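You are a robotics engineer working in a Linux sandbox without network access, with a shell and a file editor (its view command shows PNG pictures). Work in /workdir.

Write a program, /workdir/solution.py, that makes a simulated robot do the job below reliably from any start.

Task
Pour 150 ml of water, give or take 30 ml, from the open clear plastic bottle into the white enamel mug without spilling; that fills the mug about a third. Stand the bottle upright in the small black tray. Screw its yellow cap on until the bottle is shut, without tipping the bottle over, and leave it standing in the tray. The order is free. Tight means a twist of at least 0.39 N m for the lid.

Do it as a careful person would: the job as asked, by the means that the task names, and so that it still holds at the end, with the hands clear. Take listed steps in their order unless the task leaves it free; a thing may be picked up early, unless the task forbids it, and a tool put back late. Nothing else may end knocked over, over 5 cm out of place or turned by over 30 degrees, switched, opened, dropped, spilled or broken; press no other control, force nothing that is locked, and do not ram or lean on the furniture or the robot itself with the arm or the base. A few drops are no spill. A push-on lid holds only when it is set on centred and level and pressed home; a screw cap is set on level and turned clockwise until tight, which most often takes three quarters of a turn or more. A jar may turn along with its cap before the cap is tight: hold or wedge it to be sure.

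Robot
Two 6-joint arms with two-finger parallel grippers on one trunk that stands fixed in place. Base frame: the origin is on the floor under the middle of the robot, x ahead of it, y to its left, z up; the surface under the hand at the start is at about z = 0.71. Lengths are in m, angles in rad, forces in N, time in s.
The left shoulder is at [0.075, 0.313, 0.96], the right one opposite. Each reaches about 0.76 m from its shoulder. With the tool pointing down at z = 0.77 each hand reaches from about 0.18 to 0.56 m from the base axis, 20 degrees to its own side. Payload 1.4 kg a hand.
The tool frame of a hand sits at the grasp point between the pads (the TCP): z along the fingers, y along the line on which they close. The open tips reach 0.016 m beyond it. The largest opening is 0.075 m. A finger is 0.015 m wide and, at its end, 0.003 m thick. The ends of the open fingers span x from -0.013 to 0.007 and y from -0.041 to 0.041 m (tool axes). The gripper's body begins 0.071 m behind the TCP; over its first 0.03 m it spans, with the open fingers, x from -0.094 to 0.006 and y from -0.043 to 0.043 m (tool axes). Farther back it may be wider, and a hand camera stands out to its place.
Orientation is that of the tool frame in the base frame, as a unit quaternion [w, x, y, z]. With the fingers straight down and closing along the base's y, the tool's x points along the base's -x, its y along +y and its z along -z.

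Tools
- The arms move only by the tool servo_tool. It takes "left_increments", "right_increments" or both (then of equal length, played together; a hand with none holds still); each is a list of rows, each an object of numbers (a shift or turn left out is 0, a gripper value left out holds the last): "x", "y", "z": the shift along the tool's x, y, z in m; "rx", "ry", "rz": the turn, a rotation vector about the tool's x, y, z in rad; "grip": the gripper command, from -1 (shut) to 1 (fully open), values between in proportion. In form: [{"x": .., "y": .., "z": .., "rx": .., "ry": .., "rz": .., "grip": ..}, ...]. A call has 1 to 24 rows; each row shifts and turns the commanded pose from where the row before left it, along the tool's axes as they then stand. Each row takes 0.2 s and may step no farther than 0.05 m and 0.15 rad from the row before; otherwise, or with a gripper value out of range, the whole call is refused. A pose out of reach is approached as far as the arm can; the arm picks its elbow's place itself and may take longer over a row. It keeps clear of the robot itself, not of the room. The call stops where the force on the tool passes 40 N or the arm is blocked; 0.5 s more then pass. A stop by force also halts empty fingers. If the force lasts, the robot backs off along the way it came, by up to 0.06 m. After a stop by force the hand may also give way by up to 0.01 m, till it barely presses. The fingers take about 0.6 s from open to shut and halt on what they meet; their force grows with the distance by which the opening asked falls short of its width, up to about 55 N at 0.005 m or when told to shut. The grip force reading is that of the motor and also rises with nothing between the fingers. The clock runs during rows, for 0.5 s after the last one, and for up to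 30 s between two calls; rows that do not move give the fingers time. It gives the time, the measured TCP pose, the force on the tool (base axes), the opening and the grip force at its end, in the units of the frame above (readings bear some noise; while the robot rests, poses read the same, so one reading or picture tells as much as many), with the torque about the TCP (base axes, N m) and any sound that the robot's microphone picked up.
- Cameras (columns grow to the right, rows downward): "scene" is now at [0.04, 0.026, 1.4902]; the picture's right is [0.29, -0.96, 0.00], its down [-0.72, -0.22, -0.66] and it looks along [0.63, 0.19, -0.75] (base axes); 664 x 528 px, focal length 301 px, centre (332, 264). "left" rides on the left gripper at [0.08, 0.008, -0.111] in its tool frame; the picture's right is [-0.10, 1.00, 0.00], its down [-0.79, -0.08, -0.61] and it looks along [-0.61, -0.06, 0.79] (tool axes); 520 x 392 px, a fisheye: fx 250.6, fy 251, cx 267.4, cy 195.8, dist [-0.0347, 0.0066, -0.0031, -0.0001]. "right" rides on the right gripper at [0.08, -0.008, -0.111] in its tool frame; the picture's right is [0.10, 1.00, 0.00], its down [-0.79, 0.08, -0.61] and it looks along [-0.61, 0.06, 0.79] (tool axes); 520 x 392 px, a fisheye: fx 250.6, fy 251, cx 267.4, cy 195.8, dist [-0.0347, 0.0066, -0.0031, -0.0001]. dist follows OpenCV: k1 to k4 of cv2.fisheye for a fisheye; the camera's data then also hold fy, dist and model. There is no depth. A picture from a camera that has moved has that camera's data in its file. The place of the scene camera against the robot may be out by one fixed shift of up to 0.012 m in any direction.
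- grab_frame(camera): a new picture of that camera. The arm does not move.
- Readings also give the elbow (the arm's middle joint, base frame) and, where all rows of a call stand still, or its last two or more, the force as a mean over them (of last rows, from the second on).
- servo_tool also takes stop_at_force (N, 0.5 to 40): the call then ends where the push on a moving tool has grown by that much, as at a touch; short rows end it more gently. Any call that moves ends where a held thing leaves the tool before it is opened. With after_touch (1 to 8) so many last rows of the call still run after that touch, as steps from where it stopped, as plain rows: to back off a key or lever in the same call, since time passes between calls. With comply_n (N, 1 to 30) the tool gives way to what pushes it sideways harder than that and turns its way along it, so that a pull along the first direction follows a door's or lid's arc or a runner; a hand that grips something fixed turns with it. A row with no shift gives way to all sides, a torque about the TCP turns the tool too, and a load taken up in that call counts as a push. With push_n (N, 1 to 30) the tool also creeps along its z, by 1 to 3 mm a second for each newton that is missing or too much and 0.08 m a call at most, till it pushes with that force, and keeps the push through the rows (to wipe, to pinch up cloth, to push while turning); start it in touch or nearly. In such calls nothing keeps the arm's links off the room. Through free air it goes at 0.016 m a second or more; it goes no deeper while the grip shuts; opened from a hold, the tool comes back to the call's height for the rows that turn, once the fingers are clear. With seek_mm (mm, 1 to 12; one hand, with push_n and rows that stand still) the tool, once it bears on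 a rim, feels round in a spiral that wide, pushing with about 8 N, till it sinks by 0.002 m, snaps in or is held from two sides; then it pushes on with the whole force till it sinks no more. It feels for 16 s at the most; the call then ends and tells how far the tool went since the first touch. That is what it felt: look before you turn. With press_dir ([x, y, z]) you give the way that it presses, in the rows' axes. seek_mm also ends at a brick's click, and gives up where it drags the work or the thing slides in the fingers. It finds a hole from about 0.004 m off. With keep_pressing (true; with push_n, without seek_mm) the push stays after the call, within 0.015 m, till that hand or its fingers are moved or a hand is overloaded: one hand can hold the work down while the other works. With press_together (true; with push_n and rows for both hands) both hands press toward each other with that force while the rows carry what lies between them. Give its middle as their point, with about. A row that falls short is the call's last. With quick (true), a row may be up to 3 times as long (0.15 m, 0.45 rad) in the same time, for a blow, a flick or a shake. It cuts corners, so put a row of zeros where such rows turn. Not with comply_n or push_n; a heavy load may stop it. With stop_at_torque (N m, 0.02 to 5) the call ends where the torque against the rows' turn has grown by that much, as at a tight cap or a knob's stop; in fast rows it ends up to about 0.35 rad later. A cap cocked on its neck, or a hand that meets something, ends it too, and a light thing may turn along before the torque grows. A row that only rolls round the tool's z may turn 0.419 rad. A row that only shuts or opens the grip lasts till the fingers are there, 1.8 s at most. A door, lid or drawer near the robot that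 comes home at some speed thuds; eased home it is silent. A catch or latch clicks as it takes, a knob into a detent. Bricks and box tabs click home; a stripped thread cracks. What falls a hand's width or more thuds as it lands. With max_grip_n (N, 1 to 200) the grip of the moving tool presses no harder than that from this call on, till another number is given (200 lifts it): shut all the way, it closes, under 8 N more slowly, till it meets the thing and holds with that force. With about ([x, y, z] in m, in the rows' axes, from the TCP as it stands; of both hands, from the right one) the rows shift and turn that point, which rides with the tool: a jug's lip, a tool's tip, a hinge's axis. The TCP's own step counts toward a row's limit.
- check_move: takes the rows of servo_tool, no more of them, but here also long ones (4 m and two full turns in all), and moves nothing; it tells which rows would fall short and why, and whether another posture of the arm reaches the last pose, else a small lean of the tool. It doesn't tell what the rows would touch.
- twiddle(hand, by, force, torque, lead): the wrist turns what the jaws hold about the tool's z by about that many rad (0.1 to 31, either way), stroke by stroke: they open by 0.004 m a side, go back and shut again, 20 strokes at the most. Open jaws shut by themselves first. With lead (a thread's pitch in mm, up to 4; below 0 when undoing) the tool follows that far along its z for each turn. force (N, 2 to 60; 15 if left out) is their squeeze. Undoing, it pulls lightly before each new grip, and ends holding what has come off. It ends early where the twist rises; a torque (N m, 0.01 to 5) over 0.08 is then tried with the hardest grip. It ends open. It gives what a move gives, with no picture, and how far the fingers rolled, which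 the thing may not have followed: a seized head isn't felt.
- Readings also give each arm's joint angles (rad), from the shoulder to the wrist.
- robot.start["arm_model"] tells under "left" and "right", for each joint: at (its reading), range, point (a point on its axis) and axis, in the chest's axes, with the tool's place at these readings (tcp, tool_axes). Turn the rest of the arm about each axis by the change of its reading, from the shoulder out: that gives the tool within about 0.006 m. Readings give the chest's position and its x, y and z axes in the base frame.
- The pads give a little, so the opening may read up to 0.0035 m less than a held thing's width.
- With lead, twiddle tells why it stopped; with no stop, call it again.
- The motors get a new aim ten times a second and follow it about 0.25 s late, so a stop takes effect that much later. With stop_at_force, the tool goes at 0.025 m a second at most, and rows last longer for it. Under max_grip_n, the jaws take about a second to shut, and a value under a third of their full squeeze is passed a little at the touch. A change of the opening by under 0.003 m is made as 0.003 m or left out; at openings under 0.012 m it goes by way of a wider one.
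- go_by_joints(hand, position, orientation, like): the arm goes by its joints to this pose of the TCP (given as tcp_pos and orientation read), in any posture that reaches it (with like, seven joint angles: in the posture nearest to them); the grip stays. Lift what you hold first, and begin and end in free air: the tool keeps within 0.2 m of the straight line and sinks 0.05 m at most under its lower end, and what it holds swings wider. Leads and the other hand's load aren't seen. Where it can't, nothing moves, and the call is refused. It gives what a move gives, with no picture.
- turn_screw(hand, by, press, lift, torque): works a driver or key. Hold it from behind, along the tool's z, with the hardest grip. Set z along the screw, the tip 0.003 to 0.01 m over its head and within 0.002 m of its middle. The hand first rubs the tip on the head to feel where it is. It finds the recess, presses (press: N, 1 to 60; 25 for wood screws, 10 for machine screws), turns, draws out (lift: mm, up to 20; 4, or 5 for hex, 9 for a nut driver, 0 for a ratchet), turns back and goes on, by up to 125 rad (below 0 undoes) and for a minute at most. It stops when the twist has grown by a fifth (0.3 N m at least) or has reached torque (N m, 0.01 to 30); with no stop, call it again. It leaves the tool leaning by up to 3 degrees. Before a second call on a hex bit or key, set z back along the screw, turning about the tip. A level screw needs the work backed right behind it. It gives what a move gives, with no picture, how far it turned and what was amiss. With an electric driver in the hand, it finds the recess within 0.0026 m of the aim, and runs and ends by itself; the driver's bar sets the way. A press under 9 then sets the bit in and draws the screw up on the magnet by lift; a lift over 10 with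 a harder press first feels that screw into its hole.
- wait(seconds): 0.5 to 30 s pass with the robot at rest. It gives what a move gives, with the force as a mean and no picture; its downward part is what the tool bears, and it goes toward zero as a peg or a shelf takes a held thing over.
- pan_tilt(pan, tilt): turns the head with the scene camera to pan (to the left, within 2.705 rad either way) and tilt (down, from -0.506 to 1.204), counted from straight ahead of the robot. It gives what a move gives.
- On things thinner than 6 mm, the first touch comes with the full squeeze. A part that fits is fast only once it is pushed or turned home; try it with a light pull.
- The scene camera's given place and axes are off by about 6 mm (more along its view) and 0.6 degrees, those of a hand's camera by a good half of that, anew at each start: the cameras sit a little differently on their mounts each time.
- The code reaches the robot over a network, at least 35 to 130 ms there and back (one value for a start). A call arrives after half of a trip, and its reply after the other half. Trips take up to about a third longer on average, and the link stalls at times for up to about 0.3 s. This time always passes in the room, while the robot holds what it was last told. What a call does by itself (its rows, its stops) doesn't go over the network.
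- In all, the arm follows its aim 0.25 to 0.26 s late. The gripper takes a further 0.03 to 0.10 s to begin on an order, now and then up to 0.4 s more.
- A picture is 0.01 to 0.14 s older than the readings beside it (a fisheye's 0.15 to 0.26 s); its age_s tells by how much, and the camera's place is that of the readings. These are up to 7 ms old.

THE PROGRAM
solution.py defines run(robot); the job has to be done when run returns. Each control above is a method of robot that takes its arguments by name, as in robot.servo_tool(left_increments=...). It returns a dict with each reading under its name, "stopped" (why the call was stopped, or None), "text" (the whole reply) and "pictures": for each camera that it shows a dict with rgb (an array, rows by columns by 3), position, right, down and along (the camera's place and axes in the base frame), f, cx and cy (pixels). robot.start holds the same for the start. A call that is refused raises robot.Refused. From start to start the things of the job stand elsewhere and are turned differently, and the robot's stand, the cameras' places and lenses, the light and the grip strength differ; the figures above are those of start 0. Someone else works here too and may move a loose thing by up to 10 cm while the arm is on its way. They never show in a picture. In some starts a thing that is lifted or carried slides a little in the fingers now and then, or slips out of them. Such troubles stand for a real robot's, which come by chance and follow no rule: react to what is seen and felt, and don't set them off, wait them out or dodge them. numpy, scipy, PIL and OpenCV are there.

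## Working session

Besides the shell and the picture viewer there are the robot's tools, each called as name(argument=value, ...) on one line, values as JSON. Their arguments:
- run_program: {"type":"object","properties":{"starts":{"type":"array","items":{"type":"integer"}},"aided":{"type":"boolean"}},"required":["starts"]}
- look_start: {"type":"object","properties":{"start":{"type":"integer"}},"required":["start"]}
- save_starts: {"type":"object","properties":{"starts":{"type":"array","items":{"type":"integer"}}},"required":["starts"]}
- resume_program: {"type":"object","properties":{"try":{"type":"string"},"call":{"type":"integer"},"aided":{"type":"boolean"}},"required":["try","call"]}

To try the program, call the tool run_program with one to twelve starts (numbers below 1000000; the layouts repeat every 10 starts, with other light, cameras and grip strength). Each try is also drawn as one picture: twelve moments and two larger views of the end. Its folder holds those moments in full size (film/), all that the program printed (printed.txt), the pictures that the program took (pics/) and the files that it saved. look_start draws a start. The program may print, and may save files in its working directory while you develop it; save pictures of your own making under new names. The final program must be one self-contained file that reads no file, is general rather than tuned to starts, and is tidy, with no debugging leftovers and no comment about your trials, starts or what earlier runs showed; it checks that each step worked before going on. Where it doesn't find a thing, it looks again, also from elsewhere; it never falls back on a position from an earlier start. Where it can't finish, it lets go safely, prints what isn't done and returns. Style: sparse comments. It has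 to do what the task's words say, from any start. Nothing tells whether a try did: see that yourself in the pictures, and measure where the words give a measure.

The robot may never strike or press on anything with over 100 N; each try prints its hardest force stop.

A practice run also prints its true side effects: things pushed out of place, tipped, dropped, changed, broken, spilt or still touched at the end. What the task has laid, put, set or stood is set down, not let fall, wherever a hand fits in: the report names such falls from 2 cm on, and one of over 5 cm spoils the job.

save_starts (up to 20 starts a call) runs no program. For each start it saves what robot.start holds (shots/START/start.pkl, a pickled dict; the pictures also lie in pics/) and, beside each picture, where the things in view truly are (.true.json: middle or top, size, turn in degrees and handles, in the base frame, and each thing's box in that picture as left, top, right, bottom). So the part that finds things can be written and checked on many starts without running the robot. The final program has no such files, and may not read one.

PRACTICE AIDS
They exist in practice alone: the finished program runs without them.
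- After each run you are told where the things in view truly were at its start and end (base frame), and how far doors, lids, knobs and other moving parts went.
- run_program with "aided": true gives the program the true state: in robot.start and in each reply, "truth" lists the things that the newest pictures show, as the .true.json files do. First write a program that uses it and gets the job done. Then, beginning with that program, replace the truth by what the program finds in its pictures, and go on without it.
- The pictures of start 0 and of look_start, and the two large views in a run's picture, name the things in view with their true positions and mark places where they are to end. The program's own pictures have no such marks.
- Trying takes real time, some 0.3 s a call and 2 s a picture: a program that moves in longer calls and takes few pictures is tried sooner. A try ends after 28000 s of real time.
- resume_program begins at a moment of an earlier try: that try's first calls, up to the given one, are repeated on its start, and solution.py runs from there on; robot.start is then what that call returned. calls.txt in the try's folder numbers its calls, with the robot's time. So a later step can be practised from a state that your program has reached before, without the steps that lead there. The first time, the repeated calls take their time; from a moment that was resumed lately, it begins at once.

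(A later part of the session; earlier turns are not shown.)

```bash
cd /workdir; cat dev/e2.py dev/e9.py dev/e10.py; ls runs; ls runs/012_start0; cat shots/0/pics/000_scene.true.json | head -c 2500
```

```text
PROFILE = np.array([(0, .026), (.004, .030), (.010, .032), (.135, .032), (.143, .030), (.186, .0125), (.192, .0125), (.194, .0165), (.199, .0155), (.200, .0135), (.213, .0135)])

def bottle_points():
    zs = np.r_[np.arange(0, .213, .004), .213]
    return np.concatenate([circle(np.interp(z, *PROFILE.T), z, 24) for z in zs])

def pour_pose(mug, yaw, sgn, tilt, back=0.012):
    axis = sgn * heading(yaw)
    d = np.cross(axis, UP)
    r = turn(tilt * axis) @ turn(yaw * UP)
    lip = r @ (turn(-yaw * UP) @ d * 0.011 + .213 * UP)
    origin = np.array([mug[0], mug[1], 0]) - back * d - lip
    pts = bottle_points() @ r.T + origin
    over = np.linalg.norm(pts[:, :2] - mug[:2], axis=1)
    floor = np.where(over < 0.055, 0.79 + 0.018, np.where(over < 0.09, 0.79 + 0.008, 0.71 + 0.04))
    return pose(origin + UP * np.max(floor - pts[:, 2]), r)

def run(robot):
    rig = Rig(robot)
    L, R = rig.left, rig.right
    b = np.array(rig.true('water bottle')['centre']); m = np.array(rig.true('enamel mug')['centre']); c = np.array(rig.true('lid')['centre'])
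    b[2] = 0.71
    try:
        az = R.bearing(b)
        R.jump(pose([0.40, -0.25, 1.0], tool_axes(0.3, 50 * DEG)))
        L.jump(pose([0.40, 0.40, 1.02], tool_axes(-0.2, 50 * DEG)))
        off = 0.006 * np.cross(UP, heading(az)) + 0.009 * UP
        G = pose(b + off + 0.095 * UP + 0.004 * heading(az), tool_axes(az, 20 * DEG))
        R.move(shifted(G, -0.2 * heading(az) + 0.08 * UP), shifted(G, -0.06 * heading(az)))
        R.move(shifted(G, -0.06 * heading(az)))
        rig.snap('right', 'pre')
        R.move(G, speed=0.06); R.move(G)
        rig.snap('right', 'at')
        R.grip(-1, max_grip_n=30)
        print(rig.state['text'])
        rig.snap('right', 'held'); rig.snap('scene', 'held')
        inhand = inverse(R.tool) @ pose(b + off, turn(az * UP))
        R.move(shifted(R.tool, 0.12 * UP), speed=0.1)
        print(rig.call('wait', seconds=1)['text'])
        rig.snap('right', 'lifted')
        print(rig.true('water bottle'))
        yaw = R.bearing(m) - 0.1
        P = lambda t: shifted(pour_pose(m, yaw, -1, t * DEG), off) @ inverse(inhand)
        print([joints_for(R.base, P(t))[1] for t in (30, 50, 70, 90)])
        R.move(shifted(P(0), 0.02 * UP), speed=0.12)
        rig.snap('right', 't0'); rig.snap('scene', 't0')
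        print(rig.true('water bottle'))
        la = L.bearing(m)
        T = pose(m * [1, 1, 0] - 0.10 * heading(la) + 0.99 * UP, tool_axes(la, 55 * DEG))
        T = shifted(T, -0.03 * heading(la))
        print(joints_for(L.base, T))
        L.move(T)
        rig.snap('left', 't0')
        last = 0
        for t in (40, 55, 62, 66, 69, 72, 75, 78, 81, 84):
            R.move(*[P(a) for a in np.linspace(last, t, 2 + (t - last) // 5)[1:]], rate=0.3 if t < 60 else 0.1)
            last = t
            print(t, [l for l in rig.state['text'].split('\n') if not l.startswith(('left', 'chest', 'head'))])
            rig.snap('left', f't{t}a')
            r = rig.call('wait', seconds=2)
            print(t, [l for l in r['text'].split('\n') if not l.startswith(('left', 'chest', 'head', 'right'))])
            rig.snap('left', f't{t}'); rig.snap('right', f't{t}'); rig.snap('scene', f't{t}')
            print(rig.true('water bottle'), rig.true('enamel mug'))
            B = R.tool @ inhand
            print('read', B[:3, 3] + 0.1065 * B[:3, 2] - off, np.arccos(B[2, 2]) / DEG)
        R.move(*[P(a) for a in np.linspace(last, 0, 12)[1:]], rate=0.4)
        rig.call('wait', seconds=2)
        rig.snap('left', 'end'); rig.snap('right', 'end'); rig.snap('scene', 'end')
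    finally:
        rig.dump()

def run(robot):
    rig = Rig(robot); restore(rig, BLOB)
    L, R = rig.left, rig.right
    try:
        st(rig, 'start')
        home = L.goal
        axis = apply(home, inverse(CAPGRASP(50))[:3, 3])
        for stroke in range(STROKES):
            for a in (15, 30, 45, 60):
                L.move(*[turned_about(home, axis, -x * DEG * UP) for x in (a - 10, a - 5, a)], rate=0.45, track=False); st(rig, f'turn{a}')
            L.move(pose(L.tool[:3, 3], L.tool[:3, :3]), weight=0, track=False)
            L.grip(0.2); st(rig, 'open')
            home = shifted(home, -0.0005 * UP)
            L.move(*[turned_about(home, axis, -x * DEG * UP) for x in (50, 40, 30, 20, 10, 0)], rate=0.7); L.settle(home)
            L.grip(-1, max_grip_n=30); L.move(home, weight=-1, track=False); st(rig, 'grip')
    finally:
        rig.dump()

def run(robot):
    rig = Rig(robot); restore(rig, BLOB)
    L, R = rig.left, rig.right
    try:
        st(rig, 'start')
        c, b = np.array(rig.true('lid')['centre']), np.array(rig.true('water bottle')['centre'])
        T0 = shifted(pose(L.tool[:3, 3], L.goal[:3, :3]), (b - c) * [1, 1, 0] + [-.0005, -.001, -0.022])
        az = np.arctan2(T0[1, 2], T0[0, 2])
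        for fore, side in OFFS:
            T = shifted(T0, 0.001 * (fore * heading(az) + side * heading(az + np.pi / 2)))
            L.move(shifted(T, 0.012 * UP), speed=0.05, weight=0); L.move(T, speed=0.03); L.settle(T, 0.001, 2)
            print('---', fore, side)
            rig.call('wait', seconds=0.5); st(rig, 'hover')
            L.move(shifted(T, -0.012 * UP), speed=0.02); rig.call('wait', seconds=0.5); st(rig, 'touch')
            L.move(shifted(T, -0.012 * UP), speed=0.02, track=False, weight=-3); rig.call('wait', seconds=0.5); st(rig, 'press')
            axis = apply(L.goal, inverse(CAPGRASP(50))[:3, 3]); home = L.goal
            if rig.true('lid')['centre'][2] > 0.93:
                L.move(*[turned_about(home, axis, x * DEG * UP) for x in (5, 10, 15)], rate=0.45, track=False); rig.call('wait', seconds=0.5); st(rig, 'ccw')
                L.move(*[turned_about(home, axis, x * DEG * UP) for x in (10, 5, 0)], rate=0.45, track=False); rig.call('wait', seconds=0.5); st(rig, 'cw')
            L.move(L.goal, weight=0, track=False)
            L.move(shifted(L.goal, 0.025 * UP), speed=0.05, track=False); st(rig, 'off')
    finally:
        rig.dump()
002_start0
003_start0
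004_start0
005_start0
006_start10
006_start6
007_start0
008_start0
009_start0
010_start0
011_start0
012_start0
013_start0
014_start0
015_start0
arms.pkl
calls.txt
film
film.png
log.pkl
pics
printed.txt
shots.pkl
solution.py
{"time_s": 0.0, "things": [{"name": "water bottle", "centre": [0.539, 0.193, 0.816], "size": [0.064, 0.064, 0.213], "yaw": -158.0, "tilt": 0, "foot_top_z": [0.71, 0.923], "box": [315, 252, 338, 311]}, {"name": "enamel mug", "centre": [0.624, -0.088, 0.75], "size": [0.118, 0.086, 0.08], "yaw": -89.0, "tilt": 0, "foot_top_z": [0.71, 0.79], "handles": [[0.626, -0.145, 0.761]], "box": [404, 273, 447, 312]}, {"name": "small tray", "centre": [0.489, -0.07, 0.725], "size": [0.15, 0.13, 0.03], "yaw": 99.0, "tilt": 0, "foot_top_z": [0.71, 0.74], "box": [385, 311, 444, 363]}, {"name": "scrap scale tare button", "centre": [0.429, -0.32, 0.729], "handles": [[0.429, -0.32, 0.731]], "moves": "slides", "axis": [0.0, 0.0, -1.0], "now": -0.0, "shut_open": [0.0, 0.002], "box": [508, 378, 516, 386]}, {"name": "scrap scale", "centre": [0.515, -0.265, 0.719], "size": [0.17, 0.22, 0.018], "yaw": -90.0, "tilt": 0, "foot_top_z": [0.71, 0.728], "box": [453, 307, 524, 394]}, {"name": "finished copper bundle", "centre": [0.5, -0.46, 0.737], "size": [0.101, 0.05, 0.046], "yaw": -105.0, "tilt": 0, "foot_top_z": [0.714, 0.76], "box": [549, 354, 596, 384]}, {"name": "copper bin", "centre": [0.52, -0.455, 0.752], "size": [0.15, 0.235, 0.085], "yaw": -90.0, "tilt": 0, "foot_top_z": [0.71, 0.795], "box": [525, 317, 631, 420]}, {"name": "finished copper bundle", "centre": [0.585, -0.45, 0.737], "size": [0.101, 0.05, 0.046], "yaw": -80.0, "tilt": 0, "foot_top_z": [0.714, 0.76]}, {"name": "copper wire ball", "centre": [0.421, 0.487, 0.728], "size": [0.083, 0.043, 0.035], "yaw": -62.0, "tilt":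 0, "foot_top_z": [0.71, 0.745], "box": [206, 300, 238, 317]}, {"name": "plain winding frame", "centre": [0.5, 0.581, 0.791], "size": [0.169, 0.03, 0.149], "yaw": -53.0, "tilt": 0, "foot_top_z": [0.716, 0.865], "box": [168, 244, 231, 287]}, {"name": "plastic bin", "centre": [0.52, -0.625, 0.752], "size": [0.15, 0.235, 0.085], "yaw": -90.0, "tilt": 0, "foot_top_z": [0.71, 0.795], "box": [604, 321, 664, 434]}, {"name": "nearly stripped stator", "centre": [0.533, 0.606, 0.791], "size": [0.182, 0.052, 0.161], "yaw": -53.0, "tilt": 0, "foot_top_z": [0.71, 0.871], "box": [165, 231, 233, 283]}, {"name": "pliers handle", "centre": [0.769, -0.212, 0.721], "moves": "turns", "axis": [0.0, 0.0, -1.0], "pivot": [0.855, -0.165, 0.71], "now": 0.0, "shut_open": [0.0, 32.0], "box": [440, 240, 490, 300]}, {"name": "copper wire", "centre": [0.557, 0.544, 0.771], "corners": [[0.61, 0.581, 0.784], [0.609, 0.584, 0.785], [0.44
```

View /workdir/start0/pics/000_scene.png

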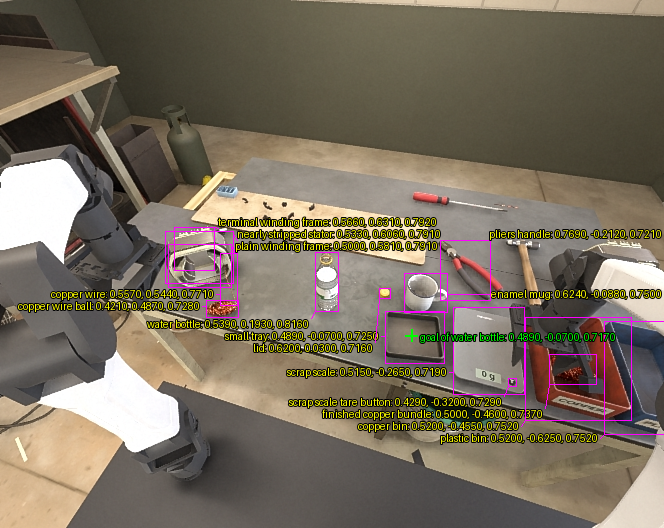

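```bash
cd /workdir; for r in 2 3 4 5; do echo run $r; python3 dev/mont.py $r 2>/dev/null | tr '\n' ';' ; echo; done
```

```text
run 2

run 3
0 scene park;1 right park;2 left park;3 right d0.2;4 scene d0.2;5 right d0.13;6 scene d0.13;7 right d0.08;8 scene d0.08;9 left side;10 left side;11 left side;
run 4
0 right pre;1 right at;2 right held;3 scene held;4 right lifted;5 right t0;6 scene t0;7 left t0;8 left t40a;9 left t40;10 right t40;11 scene t40;12 left t55a;13 left t55;14 right t55;15 scene t55;16 left t62a;17 left t62;18 right t62;19 scene t62;20 left t66a;21 left t66;22 right t66;23 scene t66;24 left t69a;25 left t69;26 right t69;27 scene t69;28 left t72a;29 left t72;30 right t72;31 scene t72;32 left t75a;33 left t75;34 right t75;35 scene t75;36 left t78a;37 left t78;38 right t78;39 scene t78;40 left t81a;41 left t81;42 right t81;43 scene t81;44 left t84a;45 left t84;46 right t84;47 scene t84;48 left end;49 right end;50 scene end;
run 5
0 left roll0;1 scene roll0;2 left roll-90;3 scene roll-90;4 left roll90;5 scene roll90;6 right g1;7 left g1;8 right g0.6;9 left g0.6;10 right g-0.15;11 left g-0.15;12 right g-1;13 left g-1;
```

```bash
cd /workdir; python3 dev/mont.py 4 "[7,37,41,44,45,48]" 3 1.0; cp dev/m0.png dev/m1.png; python3 dev/mont.py 4 "[4,46,47]" 3 0.9; tail -30 runs/004_start0/printed.txt | cut -c1-260
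```

```text
{'name': 'water bottle', 'centre': [0.655, -0.188, 0.826], 'size': [0.064, 0.064, 0.213], 'yaw': -171.0, 'tilt': 61, 'foot_top_z': [0.738, 0.914]} {'name': 'enamel mug', 'centre': [0.624, -0.088, 0.75], 'size': [0.118, 0.086, 0.08], 'yaw': -89.0, 'tilt': 0, 'f
read [ 0.6555 -0.1953  0.8249] 61.73249639307834
66 ['time_s: 38.4', 'right_tcp_pos: [0.6574, -0.2042, 0.8283]', 'right_orientation: [0.534, -0.396, 0.64, -0.385]', 'right_ft_force: [-3.8, -1.7, -0.5]', 'right_wrist_torque: [0.12, 0.12, 0.07]', 'right_gripper_width: 0.0604', 'right_gripper_force: 26.5', 'rig
66 ['time_s: 41.0']
{'name': 'water bottle', 'centre': [0.655, -0.191, 0.825], 'size': [0.064, 0.064, 0.213], 'yaw': -169.0, 'tilt': 66, 'foot_top_z': [0.742, 0.907]} {'name': 'enamel mug', 'centre': [0.624, -0.088, 0.75], 'size': [0.118, 0.086, 0.08], 'yaw': -89.0, 'tilt': 0, 'f
read [ 0.6549 -0.1984  0.824 ] 66.13740580561944
69 ['time_s: 42.3', 'right_tcp_pos: [0.6558, -0.2061, 0.824]', 'right_orientation: [0.523, -0.409, 0.631, -0.401]', 'right_ft_force: [-4.5, -1.7, -0.8]', 'right_wrist_torque: [0.11, 0.08, 0.05]', 'right_gripper_width: 0.0604', 'right_gripper_force: 26.4', 'rig
69 ['time_s: 44.9']
{'name': 'water bottle', 'centre': [0.653, -0.194, 0.82], 'size': [0.064, 0.064, 0.213], 'yaw': -168.0, 'tilt': 68, 'foot_top_z': [0.741, 0.898]} {'name': 'enamel mug', 'centre': [0.624, -0.088, 0.75], 'size': [0.118, 0.086, 0.08], 'yaw': -89.0, 'tilt': 0, 'fo
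read [ 0.6534 -0.1998  0.8191] 68.84751787567525
72 ['time_s: 46.2', 'right_tcp_pos: [0.6567, -0.2077, 0.8275]', 'right_orientation: [0.517, -0.42, 0.615, -0.422]', 'right_ft_force: [-2.8, -1.4, -1.0]', 'right_wrist_torque: [0.1, 0.07, 0.05]', 'right_gripper_width: 0.0604', 'right_gripper_force: 26.9', 'righ
72 ['time_s: 48.8']
{'name': 'water bottle', 'centre': [0.654, -0.195, 0.822], 'size': [0.064, 0.064, 0.213], 'yaw': -167.0, 'tilt': 72, 'foot_top_z': [0.749, 0.895]} {'name': 'enamel mug', 'centre': [0.624, -0.088, 0.75], 'size': [0.118, 0.086, 0.08], 'yaw': -89.0, 'tilt': 0, 'f
read [ 0.6543 -0.2012  0.8219] 72.22759193853724
75 ['time_s: 50.1', 'right_tcp_pos: [0.658, -0.2082, 0.8303]', 'right_orientation: [0.518, -0.426, 0.599, -0.437]', 'right_ft_force: [-3.6, -1.9, -0.5]', 'right_wrist_torque: [0.11, 0.06, 0.06]', 'right_gripper_width: 0.0604', 'right_gripper_force: 26.7', 'rig
75 ['time_s: 52.7']
{'name': 'water bottle', 'centre': [0.656, -0.195, 0.824], 'size': [0.064, 0.064, 0.213], 'yaw': -166.0, 'tilt': 74, 'foot_top_z': [0.755, 0.894]} {'name': 'enamel mug', 'centre': [0.625, -0.088, 0.75], 'size': [0.118, 0.086, 0.08], 'yaw': -88.0, 'tilt': 0, 'f
read [ 0.6554 -0.2016  0.8241] 74.66740220099209
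78 ['time_s: 54.0', 'right_tcp_pos: [0.6588, -0.2088, 0.8357]', 'right_orientation: [0.511, -0.436, 0.583, -0.457]', 'right_ft_force: [-2.4, -0.5, -0.6]', 'right_wrist_torque: [0.16, 0.2, -0.01]', 'right_gripper_width: 0.0604', 'right_gripper_force: 26.9', 'ri
78 ['time_s: 56.6']
{'name': 'water bottle', 'centre': [0.657, -0.196, 0.829], 'size': [0.064, 0.064, 0.213], 'yaw': -164.0, 'tilt': 77, 'foot_top_z': [0.765, 0.893]} {'name': 'enamel mug', 'centre': [0.625, -0.088, 0.75], 'size': [0.118, 0.086, 0.08], 'yaw': -88.0, 'tilt': 0, 'f
read [ 0.6562 -0.2022  0.8289] 77.91683232616796
81 ['time_s: 58.0', 'right_tcp_pos: [0.6599, -0.2091, 0.8407]', 'right_orientation: [0.506, -0.441, 0.567, -0.477]', 'right_ft_force: [-4.3, -0.9, 0.7]', 'right_wrist_torque: [0.21, 0.21, 0.07]', 'right_gripper_width: 0.0604', 'right_gripper_force: 26.5', 'rig
81 ['time_s: 60.5']
{'name': 'water bottle', 'centre': [0.659, -0.196, 0.834], 'size': [0.064, 0.064, 0.213], 'yaw': -163.0, 'tilt': 80, 'foot_top_z': [0.775, 0.893]} {'name': 'enamel mug', 'centre': [0.627, -0.089, 0.75], 'size': [0.118, 0.086, 0.08], 'yaw': -86.0, 'tilt': 0, 'f
read [ 0.6573 -0.2024  0.8332] 80.88945499852775
84 ['time_s: 61.9', 'right_tcp_pos: [0.6595, -0.2095, 0.8453]', 'right_orientation: [0.503, -0.445, 0.55, -0.496]', 'right_ft_force: [-4.7, -1.9, 4.3]', 'right_wrist_torque: [0.28, 0.26, 0.08]', 'right_gripper_width: 0.0604', 'right_gripper_force: 26.3', 'righ
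84 ['time_s: 64.5']
{'name': 'water bottle', 'centre': [0.658, -0.195, 0.838], 'size': [0.064, 0.064, 0.213], 'yaw': -162.0, 'tilt': 83, 'foot_top_z': [0.784, 0.892]} {'name': 'enamel mug', 'centre': [0.627, -0.09, 0.75], 'size': [0.118, 0.086, 0.08], 'yaw': -85.0, 'tilt': 0, 'fo
read [ 0.6569 -0.2027  0.8372] 83.74733770919839
```

View /workdir/dev/m1.png

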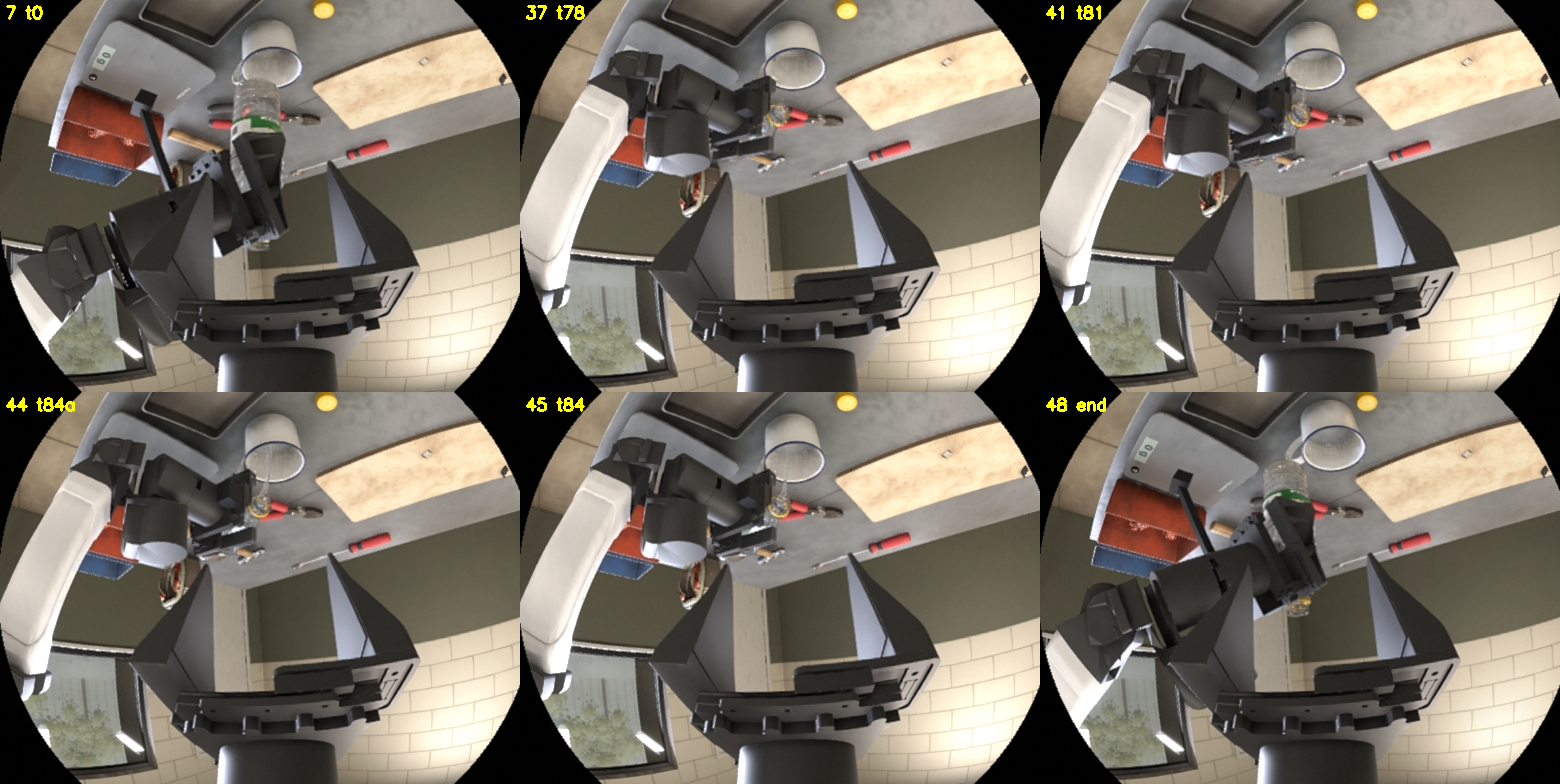

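View /workdir/dev/m0.png

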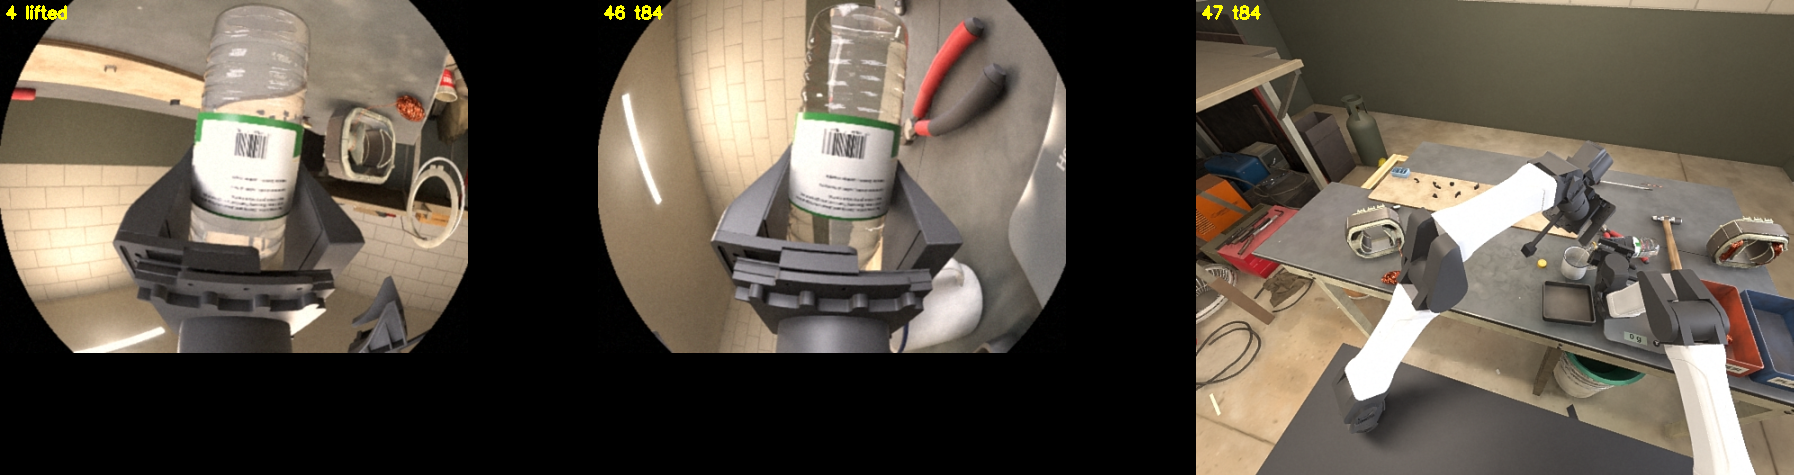

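```bash
cd /workdir; python3 dev/mont.py 4 "[33,41,44,45]" 4 4.5 "(230,10,320,130)"
```

```text
(no output)
```

View /workdir/dev/m0.png

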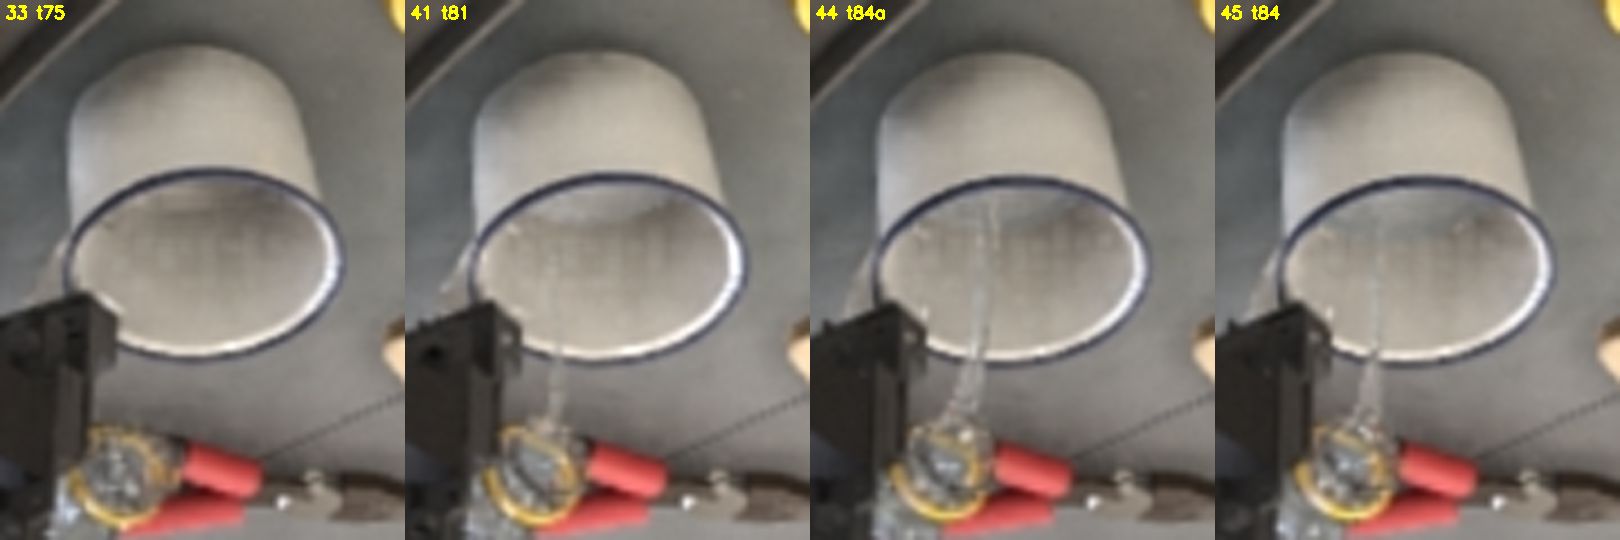

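```bash
cd /workdir; python3 dev/mont.py 15 | tr '\n' ';'; echo; grep -v TEXT runs/015_start0/printed.txt | cut -c1-20,95-220 | head -50; python3 dev/mont.py 15 "[0,1,2,4,5,7,8,13]" 4 3 "(190,110,350,280)"
```

```text
0 left start;1 left hover;2 left touch;3 left press;4 left ccw;5 left cw;6 left off;7 left hover;8 left touch;9 left press;10 left ccw;11 left cw;12 left off;13 left hover;14 left touch;15 left press;16 left off;17 left hover;18 left touch;19 left press;20 left off;21 left hover;22 left touch;23 left press;24 left off;25 left hover;26 left touch;27 left press;28 left off;29 left hover;30 left touch;31 left press;32 left ccw;33 left cw;34 left off;
start   z 0.9767 e 2id ('484 -73 966', -88.0, 1) ('479 -63 821', -157.0, 0)
--- 4 0
hover   z 0.9534 e 0('482 -64 942', -88.0, 0) ('479 -63 821', -157.0, 0)
touch   z 0.9456 e 0 ('484 -66 934', -88.0, 1) ('479 -63 821', -157.0, 0)
press   z 0.9438 e -lid ('483 -65 934', -88.0, 1) ('479 -63 821', -157.0, 0)
ccw     z 0.9435 e 1id ('485 -62 934', -73.0, 1) ('479 -63 821', -157.0, 0)
cw      z 0.9441 e 3 lid ('486 -67 934', -88.0, 1) ('479 -63 820', -157.0, 0)
off     z 0.9668 e 0 ('483 -65 956', -88.0, 0) ('479 -63 821', -157.0, 0)
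--- -4 0
hover   z 0.9565 e -lid ('475 -61 945', -88.0, 1) ('479 -63 821', -157.0, 0)
touch   z 0.9448 e 1 ('476 -61 934', -88.0, 1) ('479 -63 821', -157.0, 0)
press   z 0.9434 e 1lid ('477 -61 933', -88.0, 1) ('479 -63 820', -157.0, 0)
ccw     z 0.9433 e 1 | lid ('478 -63 933', -73.0, 1) ('479 -63 820', -157.0, 0)
cw      z 0.9374 e 2id ('478 -62 927', -88.0, 0) ('479 -62 821', -157.0, 0)
off     z 0.9457 e -6 | lid ('472 -53 933', -88.0, 1) ('474 -52 827', -154.0, 1)
--- 0 3
hover   z 0.9500 e - | lid ('477 -57 937', -88.0, 1) ('480 -57 831', -155.0, 1)
touch   z 0.9453 e - | lid ('480 -60 933', -88.0, 1) ('481 -61 826', -156.0, 1)
press   z 0.9417 e -06 | lid ('480 -60 930', -88.0, 1) ('479 -61 824', -156.0, 1)
off     z 0.9533 e -06 | lid ('477 -56 941', -88.0, 2) ('481 -56 834', -155.0, 2)
--- 0 -3
hover   z 0.9517 e -06 | lid ('479 -60 939', -88.0, 2) ('482 -59 832', -155.0, 2)
touch   z 0.9458 e -06 | lid ('480 -63 933', -88.0, 1) ('481 -62 827', -156.0, 1)
press   z 0.9409 e -306 | lid ('479 -64 929', -88.0, 0) ('480 -63 823', -156.0, 0)
off     z 0.9516 e -0306 | lid ('478 -61 938', -87.0, 2) ('482 -60 832', -155.0, 2)
--- 2.5 0
hover   z 0.9530 e -306 | lid ('479 -60 940', -88.0, 2) ('483 -60 834', -155.0, 2)
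touch   z 0.9456 e 106 | lid ('483 -65 933', -88.0, 1) ('484 -66 827', -156.0, 1)
press   z 0.9417 e 06 | lid ('482 -64 930', -87.0, 1) ('482 -66 824', -156.0, 1)
off     z 0.9523 e - | lid ('480 -60 940', -87.0, 1) ('483 -60 833', -155.0, 2)
--- -2.5 0
hover   z 0.9537 e -0306 | lid ('478 -58 940', -87.0, 2) ('482 -58 834', -154.0, 2)
touch   z 0.9438 e -.0306 | lid ('478 -60 931', -87.0, 1) ('479 -60 825', -155.0, 1)
press   z 0.9399 e -0306 | lid ('478 -60 928', -87.0, 1) ('477 -61 821', -154.0, 0)
off     z 0.9530 e -0306 | lid ('476 -56 940', -87.0, 2) ('480 -55 834', -153.0, 2)
--- 0 0
hover   z 0.9513 e -06 | lid ('479 -59 937', -87.0, 1) ('481 -59 831', -154.0, 1)
touch   z 0.9462 e -06 | lid ('481 -61 933', -86.0, 1) ('481 -62 827', -155.0, 1)
press   z 0.9433 e - | lid ('480 -62 931', -86.0, 1) ('480 -63 825', -155.0, 1)
ccw     z 0.9387 e -| lid ('479 -62 927', -72.0, 1) ('478 -63 821', -154.0, 1)
cw      z 0.9389 e 0 ('480 -63 927', -86.0, 1) ('478 -63 821', -155.0, 1)
off     z 0.9707 e 2| lid ('483 -64 959', -86.0, 2) ('475 -59 821', -154.0, 1)
```

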